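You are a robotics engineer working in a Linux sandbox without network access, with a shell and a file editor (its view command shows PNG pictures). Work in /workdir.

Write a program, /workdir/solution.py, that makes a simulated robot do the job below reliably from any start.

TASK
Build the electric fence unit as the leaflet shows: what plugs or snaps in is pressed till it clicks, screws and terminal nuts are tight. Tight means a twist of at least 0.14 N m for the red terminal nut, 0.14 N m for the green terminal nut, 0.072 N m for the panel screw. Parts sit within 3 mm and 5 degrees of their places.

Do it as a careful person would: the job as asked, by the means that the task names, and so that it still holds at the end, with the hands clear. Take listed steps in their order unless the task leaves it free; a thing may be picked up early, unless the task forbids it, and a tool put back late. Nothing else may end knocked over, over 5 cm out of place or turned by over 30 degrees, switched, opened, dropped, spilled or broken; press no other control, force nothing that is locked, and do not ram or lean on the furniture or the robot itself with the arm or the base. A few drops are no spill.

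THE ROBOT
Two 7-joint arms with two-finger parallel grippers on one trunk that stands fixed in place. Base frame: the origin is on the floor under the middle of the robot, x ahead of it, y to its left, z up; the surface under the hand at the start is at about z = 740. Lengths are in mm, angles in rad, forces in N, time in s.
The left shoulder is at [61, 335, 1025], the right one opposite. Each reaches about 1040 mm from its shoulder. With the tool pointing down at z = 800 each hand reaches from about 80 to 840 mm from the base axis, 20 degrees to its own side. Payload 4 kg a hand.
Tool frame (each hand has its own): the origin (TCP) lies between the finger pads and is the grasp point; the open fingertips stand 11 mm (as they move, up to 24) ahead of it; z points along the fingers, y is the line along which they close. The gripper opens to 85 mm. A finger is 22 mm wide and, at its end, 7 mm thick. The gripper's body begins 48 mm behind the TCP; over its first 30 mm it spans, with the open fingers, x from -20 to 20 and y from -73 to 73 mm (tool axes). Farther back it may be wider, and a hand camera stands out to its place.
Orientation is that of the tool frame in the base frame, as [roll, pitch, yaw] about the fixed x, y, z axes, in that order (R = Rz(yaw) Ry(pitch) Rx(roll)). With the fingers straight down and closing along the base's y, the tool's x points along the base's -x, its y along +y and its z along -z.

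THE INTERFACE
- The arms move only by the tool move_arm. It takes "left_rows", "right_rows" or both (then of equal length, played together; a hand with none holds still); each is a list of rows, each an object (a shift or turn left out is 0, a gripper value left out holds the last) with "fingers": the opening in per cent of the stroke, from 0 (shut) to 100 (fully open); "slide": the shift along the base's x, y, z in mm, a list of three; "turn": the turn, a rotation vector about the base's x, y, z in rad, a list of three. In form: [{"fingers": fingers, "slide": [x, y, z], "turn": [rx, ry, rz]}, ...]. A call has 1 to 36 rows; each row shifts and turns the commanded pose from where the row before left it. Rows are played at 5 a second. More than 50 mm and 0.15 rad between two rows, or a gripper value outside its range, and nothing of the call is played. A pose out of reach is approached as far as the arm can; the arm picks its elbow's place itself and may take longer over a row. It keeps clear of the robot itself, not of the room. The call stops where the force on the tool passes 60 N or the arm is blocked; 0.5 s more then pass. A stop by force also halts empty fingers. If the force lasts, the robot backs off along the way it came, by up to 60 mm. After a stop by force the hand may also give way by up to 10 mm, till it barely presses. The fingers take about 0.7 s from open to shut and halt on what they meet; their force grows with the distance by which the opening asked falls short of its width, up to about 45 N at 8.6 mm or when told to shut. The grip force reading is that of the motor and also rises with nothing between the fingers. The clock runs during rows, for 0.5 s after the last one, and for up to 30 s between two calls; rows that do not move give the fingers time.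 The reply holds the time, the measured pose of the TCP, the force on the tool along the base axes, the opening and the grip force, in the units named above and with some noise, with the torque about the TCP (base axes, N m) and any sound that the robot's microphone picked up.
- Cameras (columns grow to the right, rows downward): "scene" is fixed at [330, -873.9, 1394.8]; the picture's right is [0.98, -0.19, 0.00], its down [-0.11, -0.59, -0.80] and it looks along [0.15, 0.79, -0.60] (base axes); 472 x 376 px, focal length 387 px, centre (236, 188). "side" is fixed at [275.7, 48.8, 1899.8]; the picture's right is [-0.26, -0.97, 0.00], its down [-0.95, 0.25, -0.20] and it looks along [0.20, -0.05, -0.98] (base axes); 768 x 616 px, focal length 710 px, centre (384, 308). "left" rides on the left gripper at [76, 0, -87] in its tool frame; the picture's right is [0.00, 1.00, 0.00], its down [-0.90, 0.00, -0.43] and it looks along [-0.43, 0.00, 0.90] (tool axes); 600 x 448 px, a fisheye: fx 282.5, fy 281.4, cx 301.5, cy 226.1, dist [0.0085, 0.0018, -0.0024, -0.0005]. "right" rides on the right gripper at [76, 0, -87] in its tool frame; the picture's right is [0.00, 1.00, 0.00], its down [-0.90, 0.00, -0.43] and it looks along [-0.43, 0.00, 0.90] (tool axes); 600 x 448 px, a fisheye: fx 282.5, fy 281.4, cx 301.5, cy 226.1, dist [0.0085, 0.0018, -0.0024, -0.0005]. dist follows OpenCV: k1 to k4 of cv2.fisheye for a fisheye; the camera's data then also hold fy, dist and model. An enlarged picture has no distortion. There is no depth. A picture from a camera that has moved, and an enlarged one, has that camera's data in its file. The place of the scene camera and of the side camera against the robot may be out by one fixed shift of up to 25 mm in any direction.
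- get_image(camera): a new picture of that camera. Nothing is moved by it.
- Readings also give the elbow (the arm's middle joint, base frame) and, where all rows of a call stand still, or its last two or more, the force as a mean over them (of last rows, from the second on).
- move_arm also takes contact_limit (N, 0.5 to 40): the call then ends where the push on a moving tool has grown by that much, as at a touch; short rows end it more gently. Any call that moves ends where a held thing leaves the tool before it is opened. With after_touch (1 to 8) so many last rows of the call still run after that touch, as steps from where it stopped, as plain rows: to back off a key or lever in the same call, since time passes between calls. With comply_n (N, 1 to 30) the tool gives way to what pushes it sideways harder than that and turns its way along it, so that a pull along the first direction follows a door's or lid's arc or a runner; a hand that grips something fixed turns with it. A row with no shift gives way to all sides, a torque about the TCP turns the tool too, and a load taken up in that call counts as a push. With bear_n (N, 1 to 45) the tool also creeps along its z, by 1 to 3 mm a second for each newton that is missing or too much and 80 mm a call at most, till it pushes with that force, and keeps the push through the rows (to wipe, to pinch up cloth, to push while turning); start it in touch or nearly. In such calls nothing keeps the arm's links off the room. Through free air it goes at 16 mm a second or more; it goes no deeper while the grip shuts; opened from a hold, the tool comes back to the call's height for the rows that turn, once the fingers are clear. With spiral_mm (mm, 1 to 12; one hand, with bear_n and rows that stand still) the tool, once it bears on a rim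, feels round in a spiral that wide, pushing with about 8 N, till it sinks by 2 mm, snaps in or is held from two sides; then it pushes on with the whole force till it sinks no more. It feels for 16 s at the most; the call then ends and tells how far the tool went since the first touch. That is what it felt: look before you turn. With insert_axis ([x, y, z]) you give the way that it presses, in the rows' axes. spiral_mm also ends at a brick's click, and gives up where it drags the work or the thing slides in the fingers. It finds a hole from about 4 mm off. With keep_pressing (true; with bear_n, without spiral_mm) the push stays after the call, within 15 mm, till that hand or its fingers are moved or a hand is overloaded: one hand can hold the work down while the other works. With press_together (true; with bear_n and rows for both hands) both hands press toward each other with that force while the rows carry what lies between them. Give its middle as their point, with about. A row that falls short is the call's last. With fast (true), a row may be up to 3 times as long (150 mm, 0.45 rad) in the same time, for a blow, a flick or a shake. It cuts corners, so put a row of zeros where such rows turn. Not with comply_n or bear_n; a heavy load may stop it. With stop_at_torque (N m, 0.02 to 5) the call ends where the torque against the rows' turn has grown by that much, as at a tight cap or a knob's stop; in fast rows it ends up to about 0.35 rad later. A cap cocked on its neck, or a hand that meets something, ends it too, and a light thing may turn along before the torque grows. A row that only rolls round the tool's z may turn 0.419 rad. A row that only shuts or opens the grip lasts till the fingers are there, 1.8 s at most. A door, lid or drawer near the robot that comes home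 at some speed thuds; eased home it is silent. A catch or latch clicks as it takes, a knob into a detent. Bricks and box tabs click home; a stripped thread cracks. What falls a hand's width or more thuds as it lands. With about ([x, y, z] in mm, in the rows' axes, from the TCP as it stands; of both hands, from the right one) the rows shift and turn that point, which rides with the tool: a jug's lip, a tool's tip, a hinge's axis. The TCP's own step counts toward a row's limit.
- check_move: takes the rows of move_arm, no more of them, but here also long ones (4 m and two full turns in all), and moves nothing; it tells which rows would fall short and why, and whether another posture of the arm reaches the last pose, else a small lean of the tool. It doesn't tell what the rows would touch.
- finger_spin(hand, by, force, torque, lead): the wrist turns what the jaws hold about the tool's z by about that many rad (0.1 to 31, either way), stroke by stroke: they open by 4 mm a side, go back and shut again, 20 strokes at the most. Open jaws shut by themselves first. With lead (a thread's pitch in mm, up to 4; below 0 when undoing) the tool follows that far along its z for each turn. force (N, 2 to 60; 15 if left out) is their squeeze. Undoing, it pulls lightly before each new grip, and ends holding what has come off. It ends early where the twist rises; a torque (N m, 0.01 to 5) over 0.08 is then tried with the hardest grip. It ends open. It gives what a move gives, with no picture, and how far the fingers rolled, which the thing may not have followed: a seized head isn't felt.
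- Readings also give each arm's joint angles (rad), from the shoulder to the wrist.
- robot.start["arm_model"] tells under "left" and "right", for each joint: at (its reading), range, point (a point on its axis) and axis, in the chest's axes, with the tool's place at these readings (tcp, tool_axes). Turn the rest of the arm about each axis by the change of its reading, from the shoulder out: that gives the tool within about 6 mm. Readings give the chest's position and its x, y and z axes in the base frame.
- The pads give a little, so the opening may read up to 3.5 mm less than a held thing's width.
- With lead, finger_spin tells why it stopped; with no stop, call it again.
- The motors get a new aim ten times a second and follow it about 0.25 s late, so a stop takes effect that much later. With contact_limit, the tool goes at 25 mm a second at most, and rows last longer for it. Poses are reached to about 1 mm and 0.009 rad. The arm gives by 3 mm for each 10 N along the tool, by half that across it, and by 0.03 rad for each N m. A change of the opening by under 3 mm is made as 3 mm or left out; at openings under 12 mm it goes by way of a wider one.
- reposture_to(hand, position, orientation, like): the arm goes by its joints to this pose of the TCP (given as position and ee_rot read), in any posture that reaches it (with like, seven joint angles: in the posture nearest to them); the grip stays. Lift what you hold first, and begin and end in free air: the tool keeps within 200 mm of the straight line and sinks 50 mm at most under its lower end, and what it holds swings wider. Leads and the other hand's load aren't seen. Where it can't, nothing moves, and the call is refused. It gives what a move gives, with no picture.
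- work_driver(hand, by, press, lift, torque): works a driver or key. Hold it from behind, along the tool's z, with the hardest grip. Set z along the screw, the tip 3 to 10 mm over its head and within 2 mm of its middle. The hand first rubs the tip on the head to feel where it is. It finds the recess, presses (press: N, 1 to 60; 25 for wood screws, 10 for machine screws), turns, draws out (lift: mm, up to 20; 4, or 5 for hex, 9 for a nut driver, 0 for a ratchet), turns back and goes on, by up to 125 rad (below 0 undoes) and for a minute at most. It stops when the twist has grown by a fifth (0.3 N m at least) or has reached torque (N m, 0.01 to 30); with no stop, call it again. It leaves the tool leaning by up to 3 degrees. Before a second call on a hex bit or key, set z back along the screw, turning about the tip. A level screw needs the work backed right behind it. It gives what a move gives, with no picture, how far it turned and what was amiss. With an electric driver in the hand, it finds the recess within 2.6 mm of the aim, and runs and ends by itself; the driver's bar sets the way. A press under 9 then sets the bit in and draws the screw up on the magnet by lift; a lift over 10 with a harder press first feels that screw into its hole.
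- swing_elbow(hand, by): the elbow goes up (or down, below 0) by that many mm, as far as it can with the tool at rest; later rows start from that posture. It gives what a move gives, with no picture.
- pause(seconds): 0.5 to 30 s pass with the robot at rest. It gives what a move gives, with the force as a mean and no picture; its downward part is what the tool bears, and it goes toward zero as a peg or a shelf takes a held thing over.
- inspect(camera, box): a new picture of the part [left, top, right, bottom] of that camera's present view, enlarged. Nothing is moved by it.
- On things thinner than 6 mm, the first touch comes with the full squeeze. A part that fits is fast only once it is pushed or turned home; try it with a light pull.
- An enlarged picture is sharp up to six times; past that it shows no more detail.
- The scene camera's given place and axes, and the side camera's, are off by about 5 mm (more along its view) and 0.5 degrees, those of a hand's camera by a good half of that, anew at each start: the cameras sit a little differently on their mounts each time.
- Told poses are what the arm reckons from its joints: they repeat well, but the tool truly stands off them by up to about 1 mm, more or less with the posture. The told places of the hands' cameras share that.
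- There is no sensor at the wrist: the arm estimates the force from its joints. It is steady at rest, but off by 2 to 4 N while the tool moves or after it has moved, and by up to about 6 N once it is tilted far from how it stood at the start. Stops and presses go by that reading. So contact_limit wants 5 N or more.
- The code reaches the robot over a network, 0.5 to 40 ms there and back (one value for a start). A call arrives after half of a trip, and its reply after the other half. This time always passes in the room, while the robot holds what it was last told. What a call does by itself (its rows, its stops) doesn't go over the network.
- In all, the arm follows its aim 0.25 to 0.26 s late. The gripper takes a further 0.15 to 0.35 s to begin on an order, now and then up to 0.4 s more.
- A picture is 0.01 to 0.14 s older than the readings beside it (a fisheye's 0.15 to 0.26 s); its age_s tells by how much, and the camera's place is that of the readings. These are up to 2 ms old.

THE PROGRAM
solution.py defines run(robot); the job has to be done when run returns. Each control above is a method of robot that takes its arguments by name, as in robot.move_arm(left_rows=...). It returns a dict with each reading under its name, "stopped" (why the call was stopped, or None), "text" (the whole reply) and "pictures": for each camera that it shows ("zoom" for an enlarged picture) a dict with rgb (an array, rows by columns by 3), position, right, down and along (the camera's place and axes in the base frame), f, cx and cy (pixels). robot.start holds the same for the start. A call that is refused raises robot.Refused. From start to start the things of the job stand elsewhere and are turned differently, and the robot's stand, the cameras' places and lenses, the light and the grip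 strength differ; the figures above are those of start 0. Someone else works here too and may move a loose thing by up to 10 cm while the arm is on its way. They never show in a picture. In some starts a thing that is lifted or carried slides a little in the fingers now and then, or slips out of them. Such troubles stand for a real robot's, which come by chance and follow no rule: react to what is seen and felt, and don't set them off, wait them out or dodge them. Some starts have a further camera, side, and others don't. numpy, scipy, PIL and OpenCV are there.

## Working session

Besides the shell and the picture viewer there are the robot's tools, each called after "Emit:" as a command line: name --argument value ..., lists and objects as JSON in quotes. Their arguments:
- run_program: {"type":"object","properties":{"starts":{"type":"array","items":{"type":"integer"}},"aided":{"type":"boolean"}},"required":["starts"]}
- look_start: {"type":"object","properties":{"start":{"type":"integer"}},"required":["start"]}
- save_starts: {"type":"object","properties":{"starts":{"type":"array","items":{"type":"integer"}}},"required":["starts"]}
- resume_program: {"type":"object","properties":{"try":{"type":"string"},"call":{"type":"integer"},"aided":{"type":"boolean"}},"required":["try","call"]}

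Start 0 reads:
time: 0.0
left_position: [531.4, 114.7, 1013.0]
left_ee_rot: [-3.141, 0.0, -3.14]
left_force: [0.0, 0.0, 0.0]
left_moment: [0.0, 0.0, 0.0]
left_grip_width: 85.2
left_grasp_force: 0.0
left_joint angles: [0.131, 0.585, -0.539, 1.244, 0.293, 1.389, 2.492]
left_elbow: [288.0, 307.0, 1377.9]
right_position: [457.8, -293.6, 1092.0]
right_ee_rot: [3.14, 0.002, 3.142]
right_force: [0.0, 0.0, 0.0]
right_moment: [0.0, 0.0, 0.0]
right_grip_width: 85.2
right_grasp_force: 0.0
right_joint angles: [-0.757, 0.538, -1.419, 1.449, 0.529, 1.597, 2.52]
right_elbow: [205.0, -482.0, 1389.9]
chest position: [-0.1, 0.1, 1024.8]
chest axes: [[1.0, 0.0004, 0.0], [-0.0004, 1.0, 0.0], [0.0, 0.0, 1.0]]
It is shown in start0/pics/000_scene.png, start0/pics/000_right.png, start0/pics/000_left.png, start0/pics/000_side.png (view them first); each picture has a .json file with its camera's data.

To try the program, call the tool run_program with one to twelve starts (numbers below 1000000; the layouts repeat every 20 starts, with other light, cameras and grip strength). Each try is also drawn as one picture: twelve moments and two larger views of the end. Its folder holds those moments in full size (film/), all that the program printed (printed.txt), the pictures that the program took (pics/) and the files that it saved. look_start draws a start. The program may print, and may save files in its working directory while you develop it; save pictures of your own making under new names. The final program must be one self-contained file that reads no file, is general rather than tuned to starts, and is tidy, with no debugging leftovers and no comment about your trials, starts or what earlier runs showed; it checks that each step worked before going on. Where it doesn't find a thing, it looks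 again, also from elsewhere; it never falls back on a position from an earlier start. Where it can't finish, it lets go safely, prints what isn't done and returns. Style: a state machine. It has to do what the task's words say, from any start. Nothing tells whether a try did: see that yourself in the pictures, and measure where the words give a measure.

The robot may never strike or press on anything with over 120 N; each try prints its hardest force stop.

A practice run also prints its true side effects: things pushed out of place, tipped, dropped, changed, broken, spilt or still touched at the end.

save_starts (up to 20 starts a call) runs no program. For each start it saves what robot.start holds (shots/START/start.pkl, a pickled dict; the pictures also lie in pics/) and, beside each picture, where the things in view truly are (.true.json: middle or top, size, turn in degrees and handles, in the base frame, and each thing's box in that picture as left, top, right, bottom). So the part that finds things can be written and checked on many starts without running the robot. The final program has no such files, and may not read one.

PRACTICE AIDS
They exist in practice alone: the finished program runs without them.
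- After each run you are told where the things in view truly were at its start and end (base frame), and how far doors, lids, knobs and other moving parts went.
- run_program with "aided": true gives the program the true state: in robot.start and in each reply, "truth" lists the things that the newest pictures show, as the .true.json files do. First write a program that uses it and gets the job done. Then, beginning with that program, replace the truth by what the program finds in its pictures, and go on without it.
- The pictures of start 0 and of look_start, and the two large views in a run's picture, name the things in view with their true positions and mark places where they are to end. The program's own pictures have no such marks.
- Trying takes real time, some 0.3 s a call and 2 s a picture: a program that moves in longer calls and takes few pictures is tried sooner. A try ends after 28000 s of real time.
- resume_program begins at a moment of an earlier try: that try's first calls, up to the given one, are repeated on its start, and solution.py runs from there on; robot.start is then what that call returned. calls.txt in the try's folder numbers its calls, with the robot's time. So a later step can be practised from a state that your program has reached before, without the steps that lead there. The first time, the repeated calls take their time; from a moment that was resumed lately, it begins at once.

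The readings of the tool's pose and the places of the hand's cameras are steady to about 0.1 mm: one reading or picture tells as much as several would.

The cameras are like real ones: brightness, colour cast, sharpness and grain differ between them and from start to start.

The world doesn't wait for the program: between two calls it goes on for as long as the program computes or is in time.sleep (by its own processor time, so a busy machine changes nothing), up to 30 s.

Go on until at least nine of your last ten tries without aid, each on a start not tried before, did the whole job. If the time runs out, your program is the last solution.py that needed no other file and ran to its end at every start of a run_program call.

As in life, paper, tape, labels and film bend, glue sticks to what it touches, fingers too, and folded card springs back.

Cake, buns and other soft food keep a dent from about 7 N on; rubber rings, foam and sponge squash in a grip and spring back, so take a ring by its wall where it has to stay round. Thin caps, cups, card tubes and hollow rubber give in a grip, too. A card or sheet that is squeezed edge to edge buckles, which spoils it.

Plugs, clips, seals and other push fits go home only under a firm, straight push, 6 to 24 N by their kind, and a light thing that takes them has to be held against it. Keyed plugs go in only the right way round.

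```bash
cd /workdir; ls -laR . | head -60; cat start0/pics/*.json | head -150; nproc; free -g; python3 -V
```

```text
.:
total 16
drwxr-xr-x  4 agent agent 4096 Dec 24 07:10 .
drwxr-xr-x 22 root  root  4096 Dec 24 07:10 ..
drwxr-xr-x  2 agent agent 4096 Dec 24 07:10 pics
drwxr-xr-x  3 agent agent 4096 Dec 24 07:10 start0

./pics:
total 8
drwxr-xr-x 2 agent agent 4096 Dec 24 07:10 .
drwxr-xr-x 4 agent agent 4096 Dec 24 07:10 ..

./start0:
total 12
drwxr-xr-x 3 agent agent 4096 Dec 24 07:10 .
drwxr-xr-x 4 agent agent 4096 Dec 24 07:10 ..
drwxr-xr-x 2 agent agent 4096 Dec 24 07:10 pics

./start0/pics:
total 1676
drwxr-xr-x 2 agent agent   4096 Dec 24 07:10 .
drwxr-xr-x 3 agent agent   4096 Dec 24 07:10 ..
-rw-r--r-- 1 agent agent    269 Jan  1  1970 000_left.json
-rw-r--r-- 1 agent agent 425470 Jan  1  1970 000_left.png
-rw-r--r-- 1 agent agent    272 Jan  1  1970 000_right.json
-rw-r--r-- 1 agent agent 387978 Jan  1  1970 000_right.png
-rw-r--r-- 1 agent agent    196 Jan  1  1970 000_scene.json
-rw-r--r-- 1 agent agent 292910 Jan  1  1970 000_scene.png
-rw-r--r-- 1 agent agent    193 Jan  1  1970 000_side.json
-rw-r--r-- 1 agent agent 579266 Jan  1  1970 000_side.png
{"position": [454.1, 113.7, 1100.1], "right": [-0.002, 1.0, 0.0005], "down": [0.9026, 0.0016, 0.4305], "along": [0.4305, 0.0013, -0.9026], "f": 282.5, "cx": 301.5, "cy": 226.1, "fy": 281.4, "dist": [0.0085, 0.0018, -0.0024, -0.0005], "model": "fisheye", "age_s": 0.201}{"position": [380.9, -294.1, 1179.7], "right": [-0.0008, 1.0, 0.0024], "down": [0.9023, -0.0003, 0.4311], "along": [0.4311, 0.0026, -0.9023], "f": 282.5, "cx": 301.5, "cy": 226.1, "fy": 281.4, "dist": [0.0085, 0.0018, -0.0024, -0.0005], "model": "fisheye", "age_s": 0.195}{"position": [330.0, -873.9, 1394.8], "right": [0.9816, -0.1911, 0.0], "down":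 [-0.1148, -0.5893, -0.7997], "along": [0.1529, 0.785, -0.6003], "f": 386.8, "cx": 236.0, "cy": 188.0, "age_s": 0.061}{"position": [275.7, 48.8, 1899.8], "right": [-0.2551, -0.9669, 0.0], "down": [-0.9466, 0.2497, -0.2038], "along": [0.1971, -0.052, -0.979], "f": 710.4, "cx": 384.0, "cy": 308.0, "age_s": 0.09}2
               total        used        free      shared  buff/cache   available
Mem:               3           0           3           0           0           3
Swap:              0           0           0
Python 3.13.15
```

View /workdir/start0/pics/000_scene.png

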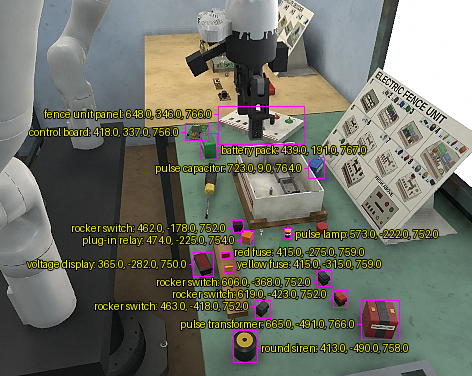

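View /workdir/start0/pics/000_side.png

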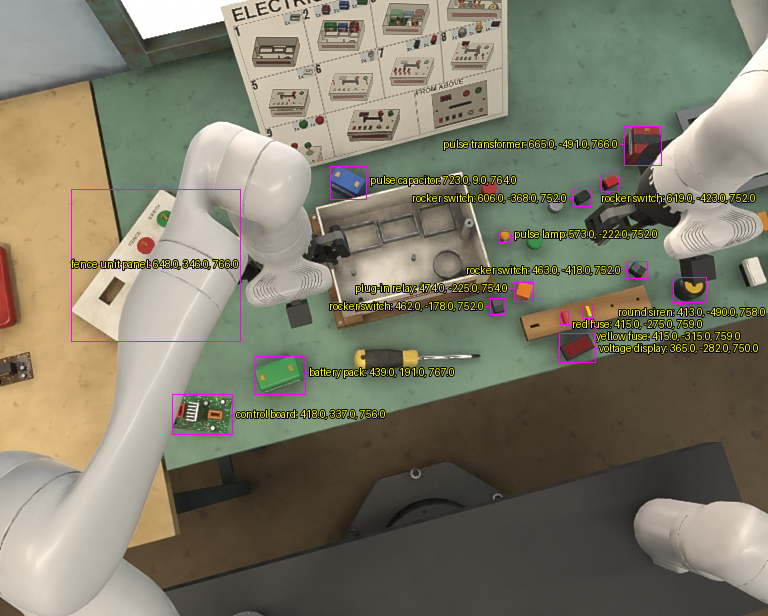

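View /workdir/start0/pics/000_left.png

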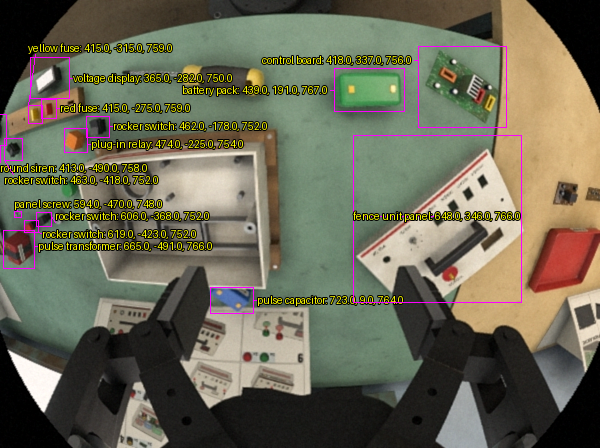

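View /workdir/start0/pics/000_right.png

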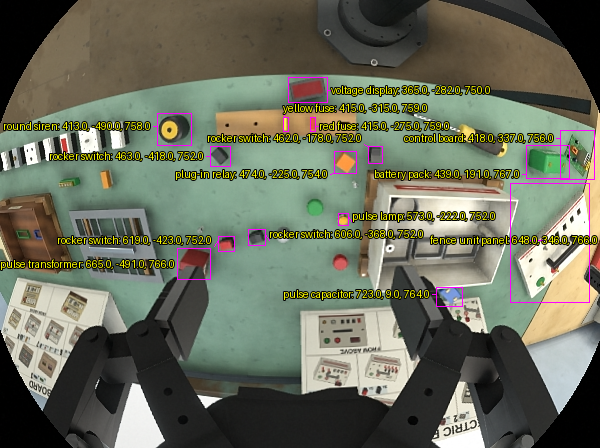

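Emit:
save_starts --starts '[0,1,2,3,4,5,6,7,8,9,10,11,12,13,14,15,16,17,18,19]'

```text
shots/0: start.pkl, pics/000_scene.true.json, pics/000_right.true.json, pics/000_left.true.json, pics/000_side.true.json
shots/1: start.pkl, pics/000_scene.true.json, pics/000_right.true.json, pics/000_left.true.json, pics/000_side.true.json
shots/2: start.pkl, pics/000_scene.true.json, pics/000_right.true.json, pics/000_left.true.json, pics/000_side.true.json
shots/3: start.pkl, pics/000_scene.true.json, pics/000_right.true.json, pics/000_left.true.json, pics/000_side.true.json
shots/4: start.pkl, pics/000_scene.true.json, pics/000_right.true.json, pics/000_left.true.json, pics/000_side.true.json
shots/5: start.pkl, pics/000_scene.true.json, pics/000_right.true.json, pics/000_left.true.json, pics/000_side.true.json
shots/6: start.pkl, pics/000_scene.true.json, pics/000_right.true.json, pics/000_left.true.json, pics/000_side.true.json
shots/7: start.pkl, pics/000_scene.true.json, pics/000_right.true.json, pics/000_left.true.json, pics/000_side.true.json
shots/8: start.pkl, pics/000_scene.true.json, pics/000_right.true.json, pics/000_left.true.json, pics/000_side.true.json
shots/9: start.pkl, pics/000_scene.true.json, pics/000_right.true.json, pics/000_left.true.json, pics/000_side.true.json
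shots/10: start.pkl, pics/000_scene.true.json, pics/000_right.true.json, pics/000_left.true.json, pics/000_side.true.json
shots/11: start.pkl, pics/000_scene.true.json, pics/000_right.true.json, pics/000_left.true.json, pics/000_side.true.json
shots/12: start.pkl, pics/000_scene.true.json, pics/000_right.true.json, pics/000_left.true.json, pics/000_side.true.json
shots/13: start.pkl, pics/000_scene.true.json, pics/000_right.true.json, pics/000_left.true.json, pics/000_side.true.json
shots/14: start.pkl, pics/000_scene.true.json, pics/000_right.true.json, pics/000_left.true.json, pics/000_side.true.json
shots/15: start.pkl, pics/000_scene.true.json, pics/000_right.true.json, pics/000_left.true.json, pics/000_side.true.json
shots/16: start.pkl, pics/000_scene.true.json, pics/000_right.true.json, pics/000_left.true.json, pics/000_side.true.json
shots/17: start.pkl, pics/000_scene.true.json, pics/000_right.true.json, pics/000_left.true.json, pics/000_side.true.json
shots/18: start.pkl, pics/000_scene.true.json, pics/000_right.true.json, pics/000_left.true.json, pics/000_side.true.json
shots/19: start.pkl, pics/000_scene.true.json, pics/000_right.true.json, pics/000_left.true.json, pics/000_side.true.json
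```

```bash
cd /workdir; ls shots/0 shots/0/pics; cat shots/0/pics/000_side.true.json; echo; python3 -c "
import pickle
d=pickle.load(open('shots/0/start.pkl','rb'))
for k,v in d.items():
    if k=='pictures':
        for c,p in v.items(): print(c,{a:(b.shape if a=='rgb' else b) for a,b in p.items()})
    else: print(k,':',v)
"; pip list 2>/dev/null; which gcc g++ cc clang
```

```text
shots/0:
pics
start.pkl

shots/0/pics:
000_left.json
000_left.png
000_left.true.json
000_right.json
000_right.png
000_right.true.json
000_scene.json
000_scene.png
000_scene.true.json
000_side.json
000_side.png
000_side.true.json
{"time_s": 0.0, "things": [{"name": "battery pack", "centre": [439.0, 191.0, 767.0], "size": [70.0, 38.0, 54.0], "yaw": 95.0, "tilt": 0, "foot_top_z": [740.0, 794.0], "box": [254, 356, 305, 394]}, {"name": "pulse capacitor", "centre": [723.0, 9.0, 764.0], "size": [54.0, 30.0, 48.0], "yaw": 47.0, "tilt": 0, "foot_top_z": [740.0, 788.0], "box": [330, 166, 366, 199]}, {"name": "pulse transformer", "centre": [665.0, -491.0, 766.0], "size": [50.0, 44.0, 53.0], "yaw": -16.0, "tilt": 0, "foot_top_z": [740.0, 793.0], "box": [624, 126, 661, 165]}, {"name": "round siren", "centre": [413.0, -490.0, 758.0], "size": [42.0, 42.0, 36.0], "yaw": -80.0, "tilt": 0, "foot_top_z": [740.0, 776.0], "box": [673, 277, 706, 302]}, {"name": "control board", "centre": [418.0, 337.0, 756.0], "size": [110.0, 56.0, 32.0], "yaw": 69.0, "tilt": 0, "foot_top_z": [740.0, 772.0], "box": [172, 394, 232, 434]}, {"name": "fence unit panel", "centre": [648.0, 346.0, 766.0], "size": [248.0, 178.0, 52.0], "yaw": -47.0, "tilt": 0, "foot_top_z": [740.0, 792.0], "box": [71, 189, 240, 341]}, {"name": "plug-in relay", "centre": [474.0, -225.0, 754.0], "size": [22.0, 22.0, 29.0], "yaw": -34.0, "tilt": 0, "foot_top_z":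 [740.0, 769.0], "box": [514, 282, 533, 301]}, {"name": "red fuse", "centre": [415.0, -275.0, 759.0], "size": [5.0, 19.0, 21.0], "yaw": -90.0, "tilt": 0, "foot_top_z": [749.0, 770.0], "box": [560, 311, 568, 324]}, {"name": "yellow fuse", "centre": [415.0, -315.0, 759.0], "size": [5.0, 19.0, 21.0], "yaw": -90.0, "tilt": 0, "foot_top_z": [749.0, 770.0], "box": [583, 305, 592, 318]}, {"name": "panel screw", "centre": [594.0, -470.0, 748.0], "size": [9.0, 9.0, 16.0], "yaw": -163.0, "tilt": 0, "foot_top_z": [740.0, 756.0]}, {"name": "rocker switch", "centre": [619.0, -423.0, 752.0], "size": [18.0, 24.0, 24.0], "yaw": 12.0, "tilt": 0, "foot_top_z": [740.0, 764.0], "box": [601, 175, 619, 191]}, {"name": "rocker switch", "centre": [606.0, -368.0, 752.0], "size": [18.0, 24.0, 24.0], "yaw": -163.0, "tilt": 0, "foot_top_z": [740.0, 764.0], "box": [573, 189, 591, 206]}, {"name": "rocker switch", "centre": [462.0, -178.0, 752.0], "size": [18.0, 24.0, 24.0], "yaw": -90.0, "tilt": 0, "foot_top_z": [740.0, 764.0], "box": [490, 298, 505, 314]}, {"name": "rocker switch", "centre": [463.0, -418.0, 752.0], "size": [18.0, 24.0, 24.0], "yaw": 128.0, "tilt": 0, "foot_top_z": [740.0, 764.0], "box": [627, 261, 647, 278]}, {"name": "voltage display", "centre": [365.0, -282.0, 750.0], "size": [50.0, 28.0, 21.0], "yaw": 102.0, "tilt": 0, "foot_top_z": [740.0, 761.0], "box": [559, 333, 595, 362]}, {"name": "pulse lamp", "centre": [573.0, -222.0, 752.0], "size": [18.0, 18.0, 25.0], "yaw": 73.0, "tilt": 0, "foot_top_z": [740.0, 765.0], "box": [499, 231, 510, 242]}]}
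stopped : None
text : time: 0.0
left_position: [531.4, 114.7, 1013.0]
left_ee_rot: [-3.141, 0.0, -3.14]
left_force: [0.0, 0.0, 0.0]
left_moment: [0.0, 0.0, 0.0]
left_grip_width: 85.2
left_grasp_force: 0.0
left_joint angles: [0.131, 0.585, -0.539, 1.244, 0.293, 1.389, 2.492]
left_elbow: [288.0, 307.0, 1377.9]
right_position: [457.8, -293.6, 1092.0]
right_ee_rot: [3.14, 0.002, 3.142]
right_force: [0.0, 0.0, 0.0]
right_moment: [0.0, 0.0, 0.0]
right_grip_width: 85.2
right_grasp_force: 0.0
right_joint angles: [-0.757, 0.538, -1.419, 1.449, 0.529, 1.597, 2.52]
right_elbow: [205.0, -482.0, 1389.9]
chest position: [-0.1, 0.1, 1024.8]
chest axes: [[1.0, 0.0004, 0.0], [-0.0004, 1.0, 0.0], [0.0, 0.0, 1.0]]
time : 0.0
left_position : [531.4, 114.7, 1013.0]
left_ee_rot : [-3.141, 0.0, -3.14]
left_force : [0.0, 0.0, 0.0]
left_moment : [0.0, 0.0, 0.0]
left_grip_width : 85.2
left_grasp_force : 0.0
left_joint angles : [0.131, 0.585, -0.539, 1.244, 0.293, 1.389, 2.492]
left_elbow : [288.0, 307.0, 1377.9]
right_position : [457.8, -293.6, 1092.0]
right_ee_rot : [3.14, 0.002, 3.142]
right_force : [0.0, 0.0, 0.0]
right_moment : [0.0, 0.0, 0.0]
right_grip_width : 85.2
right_grasp_force : 0.0
right_joint angles : [-0.757, 0.538, -1.419, 1.449, 0.529, 1.597, 2.52]
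right_elbow : [205.0, -482.0, 1389.9]
chest position : [-0.1, 0.1, 1024.8]
chest axes : [[1.0, 0.0004, 0.0], [-0.0004, 1.0, 0.0], [0.0, 0.0, 1.0]]
scene {'position': array([ 330. , -873.9, 1394.8]), 'right': array([ 0.9816, -0.1911,  0.    ]), 'down': array([-0.1148, -0.5893, -0.7997]), 'along': array([ 0.1529,  0.785 , -0.6003]), 'f': 386.8, 'cx': 236.0, 'cy': 188.0, 'age_s': 0.061, 'rgb': (376, 472, 3)}
right {'position': array([ 380.9, -294.1, 1179.7]), 'right': array([-8.0e-04,  1.0e+00,  2.4e-03]), 'down': array([ 9.023e-01, -3.000e-04,  4.311e-01]), 'along': array([ 0.4311,  0.0026, -0.9023]), 'f': 282.5, 'cx': 301.5, 'cy': 226.1, 'fy': 281.4, 'dist': array([ 0.0085,  0.0018, -0.0024, -0.0005]), 'model': 'fisheye', 'age_s': 0.195, 'rgb': (448, 600, 3)}
left {'position': array([ 454.1,  113.7, 1100.1]), 'right': array([-2.e-03,  1.e+00,  5.e-04]), 'down': array([0.9026, 0.0016, 0.4305]), 'along': array([ 0.4305,  0.0013, -0.9026]), 'f': 282.5, 'cx': 301.5, 'cy': 226.1, 'fy': 281.4, 'dist': array([ 0.0085,  0.0018, -0.0024, -0.0005]), 'model': 'fisheye', 'age_s': 0.201, 'rgb': (448, 600, 3)}
side {'position': array([ 275.7,   48.8, 1899.8]), 'right': array([-0.2551, -0.9669,  0.    ]), 'down': array([-0.9466,  0.2497, -0.2038]), 'along': array([ 0.1971, -0.052 , -0.979 ]), 'f': 710.4, 'cx': 384.0, 'cy': 308.0, 'age_s': 0.09, 'rgb': (616, 768, 3)}
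arm_model : {'left': {'at': [0.1302, 0.58434, -0.53966, 1.24407, 0.29252, 1.38876, 2.49303], 'range': [[-3.05433, 3.05433], [-2.19911, 2.19911], [-3.05433, 3.05433], [0.03491, 2.53073], [-3.05433, 3.05433], [-2.04204, 2.04204], [-3.05433, 3.05433]], 'point': [[60.0, 330.0, -128.4], [60.7, 335.3, 0.0], [176.6, 326.6, 175.5], [288.3, 306.4, 352.7], [448.3, 177.7, 316.9], [531.3, 114.6, 297.8], [531.3, 114.5, 130.3]], 'axis': [[0.0, 0.0, -1.0], [0.1298, 0.9915, 0.0], [0.547, -0.0716, 0.834], [0.5364, 0.7949, -0.2835], [0.7843, -0.5936, -0.1806], [0.6035, 0.7974, 0.0002], [0.0004, -0.0001, -1.0]], 'slides': [False, False, False, False, False, False, False], 'tcp': [531.3, 114.5, -11.7], 'tool_axes': [[-1.0, -0.0008, -0.0004], [-0.0008, 1.0, -0.0001], [0.0004, -0.0001, -1.0]]}, 'right': {'at': [-0.75712, 0.53704, -1.41913, 1.44845, 0.52953, 1.59698, 2.51991], 'range': [[-3.05433, 3.05433], [-2.19911, 2.19911], [-3.05433, 3.05433], [0.03491, 2.53073], [-3.05433, 3.05433], [-2.04204, 2.04204], [-3.05433, 3.05433]], 'point': [[60.0, -330.0, -128.4], [56.3, -333.9, 0.0], [130.2, -412.5, 180.8], [205.1, -482.0, 364.8], [371.3, -356.3, 373.9], [457.3, -294.5, 376.8], [457.4, -294.1, 209.4]], 'axis': [[0.0, 0.0, 1.0], [0.6868, 0.7268, 0.0], [-0.3718, 0.3514, -0.8592], [-0.5136, 0.6932, 0.5057], [-0.8129, -0.5818, -0.0282], [-0.582, 0.8132, 0.0009], [-0.0012, -0.0019, 1.0]], 'slides': [False, False, False, False, False, False, False], 'tcp': [457.5, -293.8, 67.3], 'tool_axes': [[-1.0, 0.0006, -0.0012], [0.0006, 1.0, 0.0019], [0.0012, 0.0019, -1.0]]}}which: no gcc in (/usr/local/sbin:/usr/local/bin:/usr/sbin:/usr/bin:/sbin:/bin)
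which: no g++ in (/usr/local/sbin:/usr/local/bin:/usr/sbin:/usr/bin:/sbin:/bin)
which: no cc in (/usr/local/sbin:/usr/local/bin:/usr/sbin:/usr/bin:/sbin:/bin)
which: no clang in (/usr/local/sbin:/usr/local/bin:/usr/sbin:/usr/bin:/sbin:/bin)
```

```bash
cd /workdir; python3 -c "
import numpy,scipy,cv2,PIL; print(numpy.__version__,scipy.__version__,cv2.__version__,PIL.__version__)
import pkgutil; print([m.name for m in pkgutil.iter_modules() if 'site-packages' in str(m.module_finder)])
"; python3 - <<'E'
import json,glob,pickle
for s in range(20):
    seen={}
    for f in glob.glob(f'shots/{s}/pics/*.true.json'):
        for t in json.load(open(f))['things']:
            seen[(t['name'],tuple(t['centre']))]=t
    d=pickle.load(open(f'shots/{s}/start.pkl','rb'))
    print('==',s,d['left_position'],d['right_position'],d['chest position'],list(d['pictures']))
    print('; '.join(f"{k[0]} {int(k[1][0])},{int(k[1][1])},{int(k[1][2])} y{int(t['yaw'])}" for k,t in sorted(seen.items())))
E
```

```text
2.3.5 1.16.1 4.12.0 12.3.0
['OpenGL', 'PIL', 'absl', 'etils', 'fsspec', 'glfw', 'importlib_resources', 'mujoco', 'numpy', 'scipy', 'typing_extensions', 'zipp']
== 0 [531.4, 114.7, 1013.0] [457.8, -293.6, 1092.0] [-0.1, 0.1, 1024.8] ['scene', 'right', 'left', 'side']
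battery pack 439,191,767 y95; control board 418,337,756 y69; fence unit panel 648,346,766 y-47; panel screw 594,-470,748 y-163; plug-in relay 474,-225,754 y-34; pulse capacitor 723,9,764 y47; pulse lamp 573,-222,752 y73; pulse transformer 665,-491,766 y-16; red fuse 415,-275,759 y-90; rocker switch 462,-178,752 y-90; rocker switch 463,-418,752 y128; rocker switch 606,-368,752 y-163; rocker switch 619,-423,752 y12; round siren 413,-490,758 y-80; voltage display 365,-282,750 y102; yellow fuse 415,-315,759 y-90
== 1 [483.5, 249.3, 1038.2] [450.7, -91.0, 1044.2] [-0.0, -0.0, 1024.8] ['scene', 'right', 'left', 'side']
battery pack 499,264,767 y-82; control board 506,382,756 y42; fence unit panel 726,414,766 y1; panel screw 504,-27,748 y10; panel screw 544,-72,748 y-37; plug-in relay 656,-257,754 y134; pulse capacitor 833,-180,764 y172; pulse transformer 460,-341,766 y-73; red fuse 465,-125,759 y-90; rocker switch 428,38,752 y-4; rocker switch 524,-153,752 y140; rocker switch 612,-112,752 y41; rocker switch 722,-167,752 y-62; round siren 740,-75,758 y100; voltage display 727,-265,750 y-126; yellow fuse 465,-165,759 y-90
== 2 [485.3, 243.5, 1032.4] [476.5, -260.9, 1076.0] [0.0, -0.0, 1024.7] ['scene', 'right', 'left', 'side']
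battery pack 499,293,767 y-150; control board 476,464,756 y-13; fence unit panel 655,333,766 y-89; panel screw 424,-48,748 y-15; panel screw 530,134,748 y-140; plug-in relay 823,-120,754 y-84; pulse capacitor 665,-239,764 y100; pulse transformer 814,-214,766 y129; red fuse 465,-175,759 y-90; rocker switch 472,-352,752 y-117; rocker switch 527,-194,752 y76; rocker switch 562,-153,752 y121; rocker switch 602,-233,752 y-10; round siren 831,-420,758 y-8; voltage display 617,-372,750 y73; yellow fuse 465,-215,759 y-90
== 3 [533.6, 102.6, 1007.7] [472.5, -406.3, 1009.0] [0.1, -0.0, 1024.9] ['scene', 'right', 'left', 'side']
battery pack 501,140,767 y-17; control board 409,237,756 y-91; fence unit panel 606,318,766 y16; panel screw 302,-217,748 y-46; panel screw 484,-394,748 y28; plug-in relay 422,-286,754 y10; pulse capacitor 674,20,764 y-65; pulse transformer 607,-468,766 y-161; red fuse 365,-275,759 y-90; rocker switch 326,-80,752 y171; rocker switch 458,-508,752 y-46; rocker switch 504,-358,752 y-10; rocker switch 706,-76,752 y-4; round siren 507,-450,758 y102; voltage display 548,-291,750 y60; yellow fuse 365,-315,759 y-90
== 4 [482.1, 251.5, 1040.5] [451.1, -88.4, 1083.9] [0.1, 0.0, 1024.8] ['scene', 'right', 'left', 'side']
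battery pack 416,385,767 y109; control board 392,544,756 y-78; fence unit panel 642,387,766 y-90; panel screw 532,-93,748 y128; panel screw 600,-377,748 y20; plug-in relay 382,-349,754 y66; pulse capacitor 601,-104,764 y30; pulse transformer 701,-170,766 y10; red fuse 415,-125,759 y-90; rocker switch 482,-107,752 y-133; rocker switch 516,-314,752 y97; rocker switch 572,-299,752 y-50; rocker switch 624,-290,752 y2; round siren 807,-125,758 y50; voltage display 522,-192,750 y-90; yellow fuse 415,-165,759 y-90
== 5 [431.2, 159.6, 1054.5] [536.3, -325.2, 1008.9] [-0.1, 0.1, 1024.7] ['scene', 'right', 'left', 'side']
battery pack 536,185,767 y167; control board 373,294,756 y-163; fence unit panel 599,377,766 y155; panel screw 351,-468,748 y14; panel screw 566,-171,748 y-28; plug-in relay 615,-172,754 y67; pulse capacitor 719,-308,764 y-179; pulse transformer 418,-452,766 y45; red fuse 365,-225,759 y-90; rocker switch 373,-114,752 y-35; rocker switch 417,-93,752 y-151; rocker switch 609,-285,752 y176; rocker switch 674,-401,752 y129; round siren 544,-234,758 y-17; voltage display 506,-383,750 y58; yellow fuse 365,-265,759 y-90
== 6 [461.4, 288.6, 1025.1] [498.6, -215.3, 1008.1] [-0.0, 0.1, 1024.8] ['scene', 'right', 'left', 'side']
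battery pack 521,240,767 y165; control board 551,363,756 y-72; fence unit panel 725,337,766 y-88; panel screw 818,-372,748 y-32; plug-in relay 730,-303,754 y-178; pulse capacitor 803,-305,764 y-141; pulse lamp 673,-186,752 y9; pulse transformer 617,-272,766 y-90; red fuse 515,-175,759 y-90; rocker switch 643,-122,752 y26; rocker switch 745,-399,752 y-175; rocker switch 828,-104,752 y-46; rocker switch 860,-3,752 y92; round siren 574,-428,758 y-51; voltage display 548,-349,750 y0; yellow fuse 515,-215,759 y-90
== 7 [487.2, 393.0, 1060.1] [440.9, -130.7, 1057.9] [0.1, -0.1, 1024.6] ['scene', 'right', 'left', 'side']
battery pack 387,349,767 y-128; control board 449,488,756 y80; fence unit panel 606,436,766 y89; panel screw 490,-267,748 y149; plug-in relay 313,100,754 y-94; pulse capacitor 649,-35,764 y-11; pulse lamp 328,-18,752 y-127; pulse transformer 587,-285,766 y-124; red fuse 365,-75,759 y-90; rocker switch 331,-341,752 y102; rocker switch 496,-214,752 y-47; rocker switch 670,105,752 y-115; rocker switch 789,-201,752 y-108; round siren 688,-311,758 y51; voltage display 527,-105,750 y-5; yellow fuse 365,-115,759 y-90
== 8 [407.3, 212.3, 1096.7] [446.1, -111.7, 1097.7] [0.0, 0.0, 1024.8] ['scene', 'right', 'left', 'side']
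battery pack 502,320,767 y-7; control board 514,499,756 y-46; fence unit panel 701,378,766 y102; plug-in relay 793,-136,754 y137; pulse capacitor 546,-334,764 y178; pulse lamp 651,-279,752 y-178; pulse transformer 661,-205,766 y-150; rate knob 474,-316,748 y-50; red fuse 515,-125,759 y-90; rocker switch 593,-284,752 y-47; rocker switch 643,-81,752 y-96; rocker switch 683,-126,752 y167; rocker switch 886,-365,752 y158; round siren 784,-281,758 y40; voltage display 589,-79,750 y-83; yellow fuse 515,-165,759 y-90
== 9 [442.6, 316.0, 1076.5] [455.6, -63.0, 1005.2] [-0.0, 0.1, 1024.7] ['scene', 'right', 'left', 'side']
battery pack 501,314,767 y-114; control board 490,470,756 y-165; fence unit panel 679,403,766 y-85; panel screw 413,-197,748 y-135; plug-in relay 566,-305,754 y105; pulse capacitor 693,-151,764 y66; pulse lamp 868,-141,752 y21; pulse transformer 745,-244,766 y-69; red fuse 465,-125,759 y-90; rocker switch 509,-35,752 y62; rocker switch 517,179,752 y-117; rocker switch 571,-72,752 y-6; rocker switch 617,-359,752 y-14; round siren 845,-341,758 y-67; voltage display 538,-437,750 y-136; yellow fuse 465,-165,759 y-90
== 10 [450.2, 94.1, 1054.0] [467.6, -277.4, 1071.3] [0.0, 0.1, 1024.8] ['scene', 'right', 'left', 'side']
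battery pack 620,174,767 y135; control board 574,331,756 y-35; fence unit panel 822,341,766 y112; panel screw 470,-176,748 y-27; panel screw 626,-344,748 y-162; plug-in relay 536,122,754 y4; pulse capacitor 693,-520,764 y-13; pulse transformer 778,-308,766 y-93; red fuse 515,-275,759 y-90; rocker switch 699,-430,752 y-28; rocker switch 759,-388,752 y12; rocker switch 764,-225,752 y37; rocker switch 842,-457,752 y-11; round siren 607,-498,758 y85; voltage display 685,-324,750 y107; yellow fuse 515,-315,759 y-90
== 11 [451.5, 87.6, 1058.5] [462.6, -285.6, 1068.5] [-0.0, 0.0, 1025.0] ['scene', 'right', 'left', 'side']
battery pack 492,207,767 y-12; control board 395,319,756 y94; fence unit panel 717,338,766 y-114; panel screw 466,-366,748 y41; panel screw 570,-376,748 y-17; plug-in relay 543,-318,754 y-71; pulse capacitor 673,-251,764 y109; pulse transformer 838,-407,766 y158; red fuse 415,-275,759 y-90; rocker switch 469,-490,752 y-66; rocker switch 523,-421,752 y67; rocker switch 607,-297,752 y72; rocker switch 658,-403,752 y-9; round siren 733,-456,758 y-179; voltage display 467,-43,750 y75; yellow fuse 415,-315,759 y-90
== 12 [511.3, 363.1, 1026.8] [531.9, -112.7, 1010.1] [-0.1, 0.0, 1024.6] ['scene', 'right', 'left', 'side']
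battery pack 465,353,767 y151; control board 452,508,756 y-73; fence unit panel 666,395,766 y-99; panel screw 634,-333,748 y37; plug-in relay 556,-239,754 y131; pulse capacitor 592,-94,764 y-141; pulse lamp 570,-375,752 y-16; pulse transformer 694,-214,766 y-83; red fuse 465,-125,759 y-90; rocker switch 413,157,752 y136; rocker switch 518,-67,752 y173; rocker switch 613,-160,752 y11; rocker switch 880,-230,752 y-55; round siren 542,-314,758 y-120; voltage display 766,-97,750 y146; yellow fuse 465,-165,759 y-90
== 13 [441.8, 128.3, 1086.3] [512.4, -178.9, 1033.2] [0.1, 0.0, 1024.8] ['scene', 'right', 'left', 'side']
battery pack 379,222,767 y29; control board 362,369,756 y144; fence unit panel 541,320,766 y96; panel screw 382,-227,748 y-163; panel screw 487,-447,748 y-175; plug-in relay 429,-149,754 y-71; pulse capacitor 272,-80,764 y-22; pulse transformer 581,-280,766 y162; red fuse 315,-175,759 y-90; rocker switch 411,-325,752 y-112; rocker switch 460,-211,752 y-40; rocker switch 562,-352,752 y-95; rocker switch 611,-148,752 y68; round siren 313,-413,758 y120; voltage display 482,-274,750 y-110; yellow fuse 315,-215,759 y-90
== 14 [518.2, 164.0, 1005.2] [481.1, -254.1, 1047.2] [-0.1, -0.1, 1024.7] ['scene', 'right', 'left', 'side']
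battery pack 510,243,767 y30; control board 510,382,756 y-115; fence unit panel 773,359,766 y-161; panel screw 667,-396,748 y-142; panel screw 740,-378,748 y-10; plug-in relay 617,-458,754 y-153; pulse capacitor 777,-243,764 y-168; pulse transformer 891,-525,766 y-25; red fuse 515,-275,759 y-90; rocker switch 537,-182,752 y142; rocker switch 627,-301,752 y112; rocker switch 713,-324,752 y-8; rocker switch 906,-331,752 y155; round siren 616,-238,758 y8; voltage display 681,-265,750 y94; yellow fuse 515,-315,759 y-90
== 15 [499.3, 214.7, 1054.1] [446.9, -107.9, 1075.0] [0.1, 0.1, 1024.8] ['scene', 'right', 'left', 'side']
battery pack 568,260,767 y-38; control board 510,364,756 y7; fence unit panel 728,320,766 y87; panel screw 647,-230,748 y-60; plug-in relay 588,-239,754 y19; pulse capacitor 728,-210,764 y-55; pulse lamp 633,-148,752 y105; pulse transformer 824,-284,766 y164; red fuse 515,-175,759 y-90; rocker switch 488,-377,752 y55; rocker switch 494,-61,752 y165; rocker switch 573,27,752 y173; rocker switch 591,-191,752 y30; round siren 511,-439,758 y149; voltage display 736,-123,750 y111; yellow fuse 515,-215,759 y-90
== 16 [487.2, 319.4, 1009.3] [435.6, -147.6, 1053.9] [-0.2, -0.1, 1024.7] ['scene', 'right', 'left', 'side']
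battery pack 409,299,767 y-106; control board 421,415,756 y149; fence unit panel 670,431,766 y-6; panel screw 487,-120,748 y-136; panel screw 782,-187,748 y-67; plug-in relay 605,-166,754 y19; pulse capacitor 650,-84,764 y137; pulse transformer 488,-222,766 y161; red fuse 415,-125,759 y-90; rocker switch 373,-120,752 y-82; rocker switch 432,-10,752 y85; rocker switch 463,-290,752 y169; rocker switch 731,-39,752 y109; round siren 790,-355,758 y9; voltage display 561,-97,750 y49; yellow fuse 415,-165,759 y-90
== 17 [408.1, 212.1, 1092.7] [439.5, -135.3, 1055.8] [-0.1, -0.2, 1025.0] ['scene', 'right', 'left', 'side']
battery pack 530,268,767 y-66; control board 582,477,756 y16; fence unit panel 797,488,766 y-100; panel screw 565,78,748 y144; plug-in relay 573,-372,754 y62; pulse capacitor 738,-96,764 y-82; pulse lamp 484,-25,752 y-125; pulse transformer 626,-103,766 y81; red fuse 515,-125,759 y-90; rocker switch 560,-45,752 y151; rocker switch 582,-162,752 y-135; rocker switch 735,-208,752 y68; rocker switch 830,-77,752 y180; round siren 874,-377,758 y-162; voltage display 492,-358,750 y135; yellow fuse 515,-165,759 y-90
== 18 [492.2, 229.0, 1039.4] [437.5, -140.9, 1057.4] [-0.1, -0.1, 1024.8] ['scene', 'right', 'left', 'side']
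battery pack 501,323,767 y-92; control board 454,524,756 y-35; fence unit panel 635,479,766 y-92; panel screw 474,37,748 y-123; panel screw 741,-222,748 y7; plug-in relay 596,285,754 y14; pulse capacitor 709,-107,764 y-50; pulse transformer 646,-187,766 y22; red fuse 415,-125,759 y-90; rocker switch 372,-99,752 y-37; rocker switch 507,-102,752 y157; rocker switch 558,-290,752 y-66; rocker switch 662,-264,752 y153; round siren 793,-331,758 y-20; voltage display 582,-163,750 y97; yellow fuse 415,-165,759 y-90
== 19 [498.6, 329.4, 1014.1] [534.0, -101.9, 1015.0] [-0.1, 0.0, 1024.7] ['scene', 'right', 'left', 'side']
battery pack 454,329,767 y-129; control board 465,479,756 y-11; fence unit panel 720,557,766 y-19; panel screw 456,-286,748 y129; panel screw 781,-315,748 y168; plug-in relay 607,-132,754 y-137; pulse capacitor 545,-181,764 y-64; pulse transformer 876,-151,766 y13; red fuse 465,-75,759 y-90; rocker switch 422,-306,752 y160; rocker switch 422,-37,752 y-31; rocker switch 518,52,752 y94; rocker switch 609,-326,752 y-55; round siren 682,-330,758 y-157; voltage display 524,-279,750 y-69; yellow fuse 465,-115,759 y-90
```

Emit:
look_start --start 1

```text
time: 0.0
left_position: [483.5, 249.3, 1038.2]
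left_ee_rot: [-3.141, 0.0, -3.14]
left_force: [0.0, 0.0, 0.0]
left_moment: [0.0, 0.0, 0.0]
left_grip_width: 85.1
left_grasp_force: 0.1
left_joint angles: [-0.19, 0.354, -0.534, 1.503, 0.183, 1.333, 2.78]
left_elbow: [199.1, 363.1, 1420.0]
right_position: [450.7, -91.0, 1044.2]
right_ee_rot: [-3.142, 0.0, 3.142]
right_force: [0.0, 0.0, 0.0]
right_moment: [0.0, 0.0, 0.0]
right_grip_width: 85.1
right_grasp_force: 0.1
right_joint angles: [0.283, 0.396, -0.4, 1.4, 0.154, 1.377, 2.457]
right_elbow: [216.0, -290.9, 1413.9]
chest position: [-0.0, -0.0, 1024.8]
chest axes: [[1.0, 0.0004, 0.0], [-0.0004, 1.0, 0.0], [0.0, 0.0, 1.0]]
pictures: runs/002_start1/pics/000_scene.png, runs/002_start1/pics/000_right.png, runs/002_start1/pics/000_left.png, runs/002_start1/pics/000_side.png
```

View /workdir/runs/002_start1/pics/000_side.png

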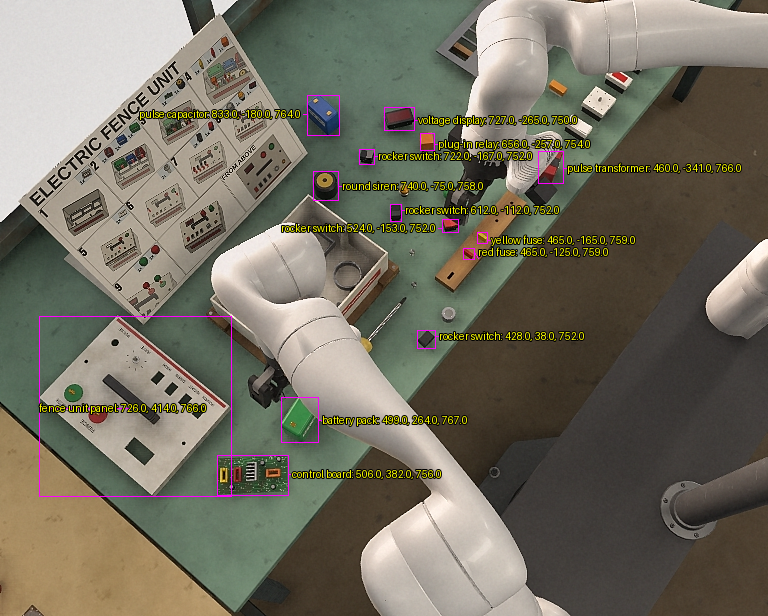

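```bash
cd /workdir; cat > solution.py <<'E'
import numpy as np
def run(robot):
    print(robot.start.keys())
    for cam,box in [("scene",[320,60,472,250]),("side",[210,0,520,170]),("side",[220,0,370,85]),("side",[360,0,510,85]),("side",[230,75,380,165]),("side",[370,65,520,155])]:
        r=robot.inspect(camera=cam,box=box)
        print(r["text"]); p=r["pictures"]["zoom"]; print({k:(v.shape if k=='rgb' else v) for k,v in p.items()})
E
```

```text
(no output)
```

Emit:
run_program --starts '[0]' --aided true

```text
start 0: the program ran to its end; ended at 0 s after 6 calls; force stops 0; side effects: none; picture: runs/003_start0/film.png
truly, at the start (base frame, mm): battery pack middle [439.0, 191.0, 767.0], turned 95.0 degrees; pulse capacitor middle [723.0, 9.0, 764.0], turned 47.0 degrees; pulse transformer middle [665.0, -491.0, 766.0], turned -16.0 degrees; round siren middle [413.0, -490.0, 758.0], turned -80.0 degrees; control board middle [418.0, 337.0, 756.0], turned 69.0 degrees; fence unit panel middle [648.0, 346.0, 766.0], turned -47.0 degrees; plug-in relay middle [474.0, -225.0, 754.0], turned -34.0 degrees; red fuse middle [415.0, -275.0, 759.0], turned -90.0 degrees; yellow fuse middle [415.0, -315.0, 759.0], turned -90.0 degrees; panel screw middle [594.0, -470.0, 748.0], turned -163.0 degrees; rocker switch middle [619.0, -423.0, 752.0], turned 12.0 degrees; rocker switch middle [606.0, -368.0, 752.0], turned -163.0 degrees; rocker switch middle [462.0, -178.0, 752.0], turned -90.0 degrees; rocker switch middle [463.0, -418.0, 752.0], turned 128.0 degrees; voltage display middle [365.0, -282.0, 750.0], turned 102.0 degrees; pulse lamp middle [573.0, -222.0, 752.0], turned 73.0 degrees
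truly, at the end (base frame, mm): battery pack middle [439.0, 191.0, 767.0], turned 95.0 degrees; pulse capacitor middle [723.0, 9.0, 764.0], turned 47.0 degrees; pulse transformer middle [665.0, -491.0, 766.0], turned -16.0 degrees; round siren middle [413.0, -490.0, 758.0], turned -80.0 degrees; control board middle [418.0, 337.0, 756.0], turned 69.0 degrees; fence unit panel middle [648.0, 346.0, 766.0], turned -47.0 degrees; plug-in relay middle [474.0, -225.0, 754.0], turned -34.0 degrees; red fuse middle [415.0, -275.0, 759.0], turned -90.0 degrees; yellow fuse middle [415.0, -315.0, 759.0], turned -90.0 degrees; panel screw middle [594.0, -470.0, 748.0], turned -163.0 degrees; rocker switch middle [619.0, -423.0, 752.0], turned 12.0 degrees; rocker switch middle [606.0, -368.0, 752.0], turned -163.0 degrees; rocker switch middle [462.0, -178.0, 752.0], turned -90.0 degrees; rocker switch middle [463.0, -418.0, 752.0], turned 128.0 degrees; voltage display middle [365.0, -282.0, 750.0], turned 102.0 degrees; pulse lamp middle [573.0, -222.0, 752.0], turned 73.0 degrees
dict_keys(['stopped', 'text', 'time', 'left_position', 'left_ee_rot', 'left_force', 'left_moment', 'left_grip_width', 'left_grasp_force', 'left_joint angles', 'left_elbow', 'right_position', 'right_ee_rot', 'right_force', 'right_moment', 'right_grip_width', 'right_grasp_force', 'right_joint angles', 'right_elbow', 'chest position', 'chest axes', 'truth', 'pictures', 'arm_model'])
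1.98 times; it has an f, cx and cy of its own
{'position': array([ 330. , -873.9, 1394.8]), 'right': array([ 0.9816, -0.1911,  0.    ]), 'down': array([-0.1148, -0.5893, -0.7997]), 'along': array([ 0.1529,  0.785 , -0.6003]), 'f': 765.4, 'cx': 5.0, 'cy': 253.3, 'age_s': 0.064, 'rgb': (376, 472, 3)}
2.48 times; it has an f, cx and cy of its own
{'position': array([ 275.7,   48.8, 1899.8]), 'right': array([-0.2551, -0.9669,  0.    ]), 'down': array([-0.9466,  0.2497, -0.2038]), 'along': array([ 0.1971, -0.052 , -0.979 ]), 'f': 1760.0, 'cx': 431.1, 'cy': 763.0, 'age_s': 0.056, 'rgb': (616, 768, 3)}
5.12 times; it has an f, cx and cy of its own
{'position': array([ 275.7,   48.8, 1899.8]), 'right': array([-0.2551, -0.9669,  0.    ]), 'down': array([-0.9466,  0.2497, -0.2038]), 'along': array([ 0.1971, -0.052 , -0.979 ]), 'f': 3637.3, 'cx': 839.7, 'cy': 1577.0, 'age_s': 0.086, 'rgb': (616, 768, 3)}
5.12 times; it has an f, cx and cy of its own
{'position': array([ 275.7,   48.8, 1899.8]), 'right': array([-0.2551, -0.9669,  0.    ]), 'down': array([-0.9466,  0.2497, -0.2038]), 'along': array([ 0.1971, -0.052 , -0.979 ]), 'f': 3637.3, 'cx': 122.9, 'cy': 1577.0, 'age_s': 0.059, 'rgb': (616, 768, 3)}
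5.12 times; it has an f, cx and cy of its own
{'position': array([ 275.7,   48.8, 1899.8]), 'right': array([-0.2551, -0.9669,  0.    ]), 'down': array([-0.9466,  0.2497, -0.2038]), 'along': array([ 0.1971, -0.052 , -0.979 ]), 'f': 3637.3, 'cx': 788.5, 'cy': 1270.6, 'age_s': 0.089, 'rgb': (616, 768, 3)}
5.12 times; it has an f, cx and cy of its own
{'position': array([ 275.7,   48.8, 1899.8]), 'right': array([-0.2551, -0.9669,  0.    ]), 'down': array([-0.9466,  0.2497, -0.2038]), 'along': array([ 0.1971, -0.052 , -0.979 ]), 'f': 3637.3, 'cx': 71.7, 'cy': 1321.8, 'age_s': 0.062, 'rgb': (616, 768, 3)}
```

```bash
cd /workdir; ls -R runs/003_start0; cat runs/003_start0/calls.txt
```

```text
runs/003_start0:
calls.txt
film
film.png
pics
printed.txt
solution.py

runs/003_start0/film:
00_0s.png
01_0s.png
02_0s.png
03_0s.png
04_0s.png
05_0s.png
06_0s.png
07_0s.png
08_0s.png
09_0s.png
10_0s.png
11_0s.png

runs/003_start0/pics:
000_left.json
000_left.png
000_right.json
000_right.png
000_scene.json
000_scene.png
000_side.json
000_side.png
001_zoom.json
001_zoom.png
002_zoom.json
002_zoom.png
003_zoom.json
003_zoom.png
004_zoom.json
004_zoom.png
005_zoom.json
005_zoom.png
006_zoom.json
006_zoom.png
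1 0.1 s inspect
2 0.1 s inspect
3 0.1 s inspect
4 0.2 s inspect
5 0.2 s inspect
6 0.2 s inspect
```

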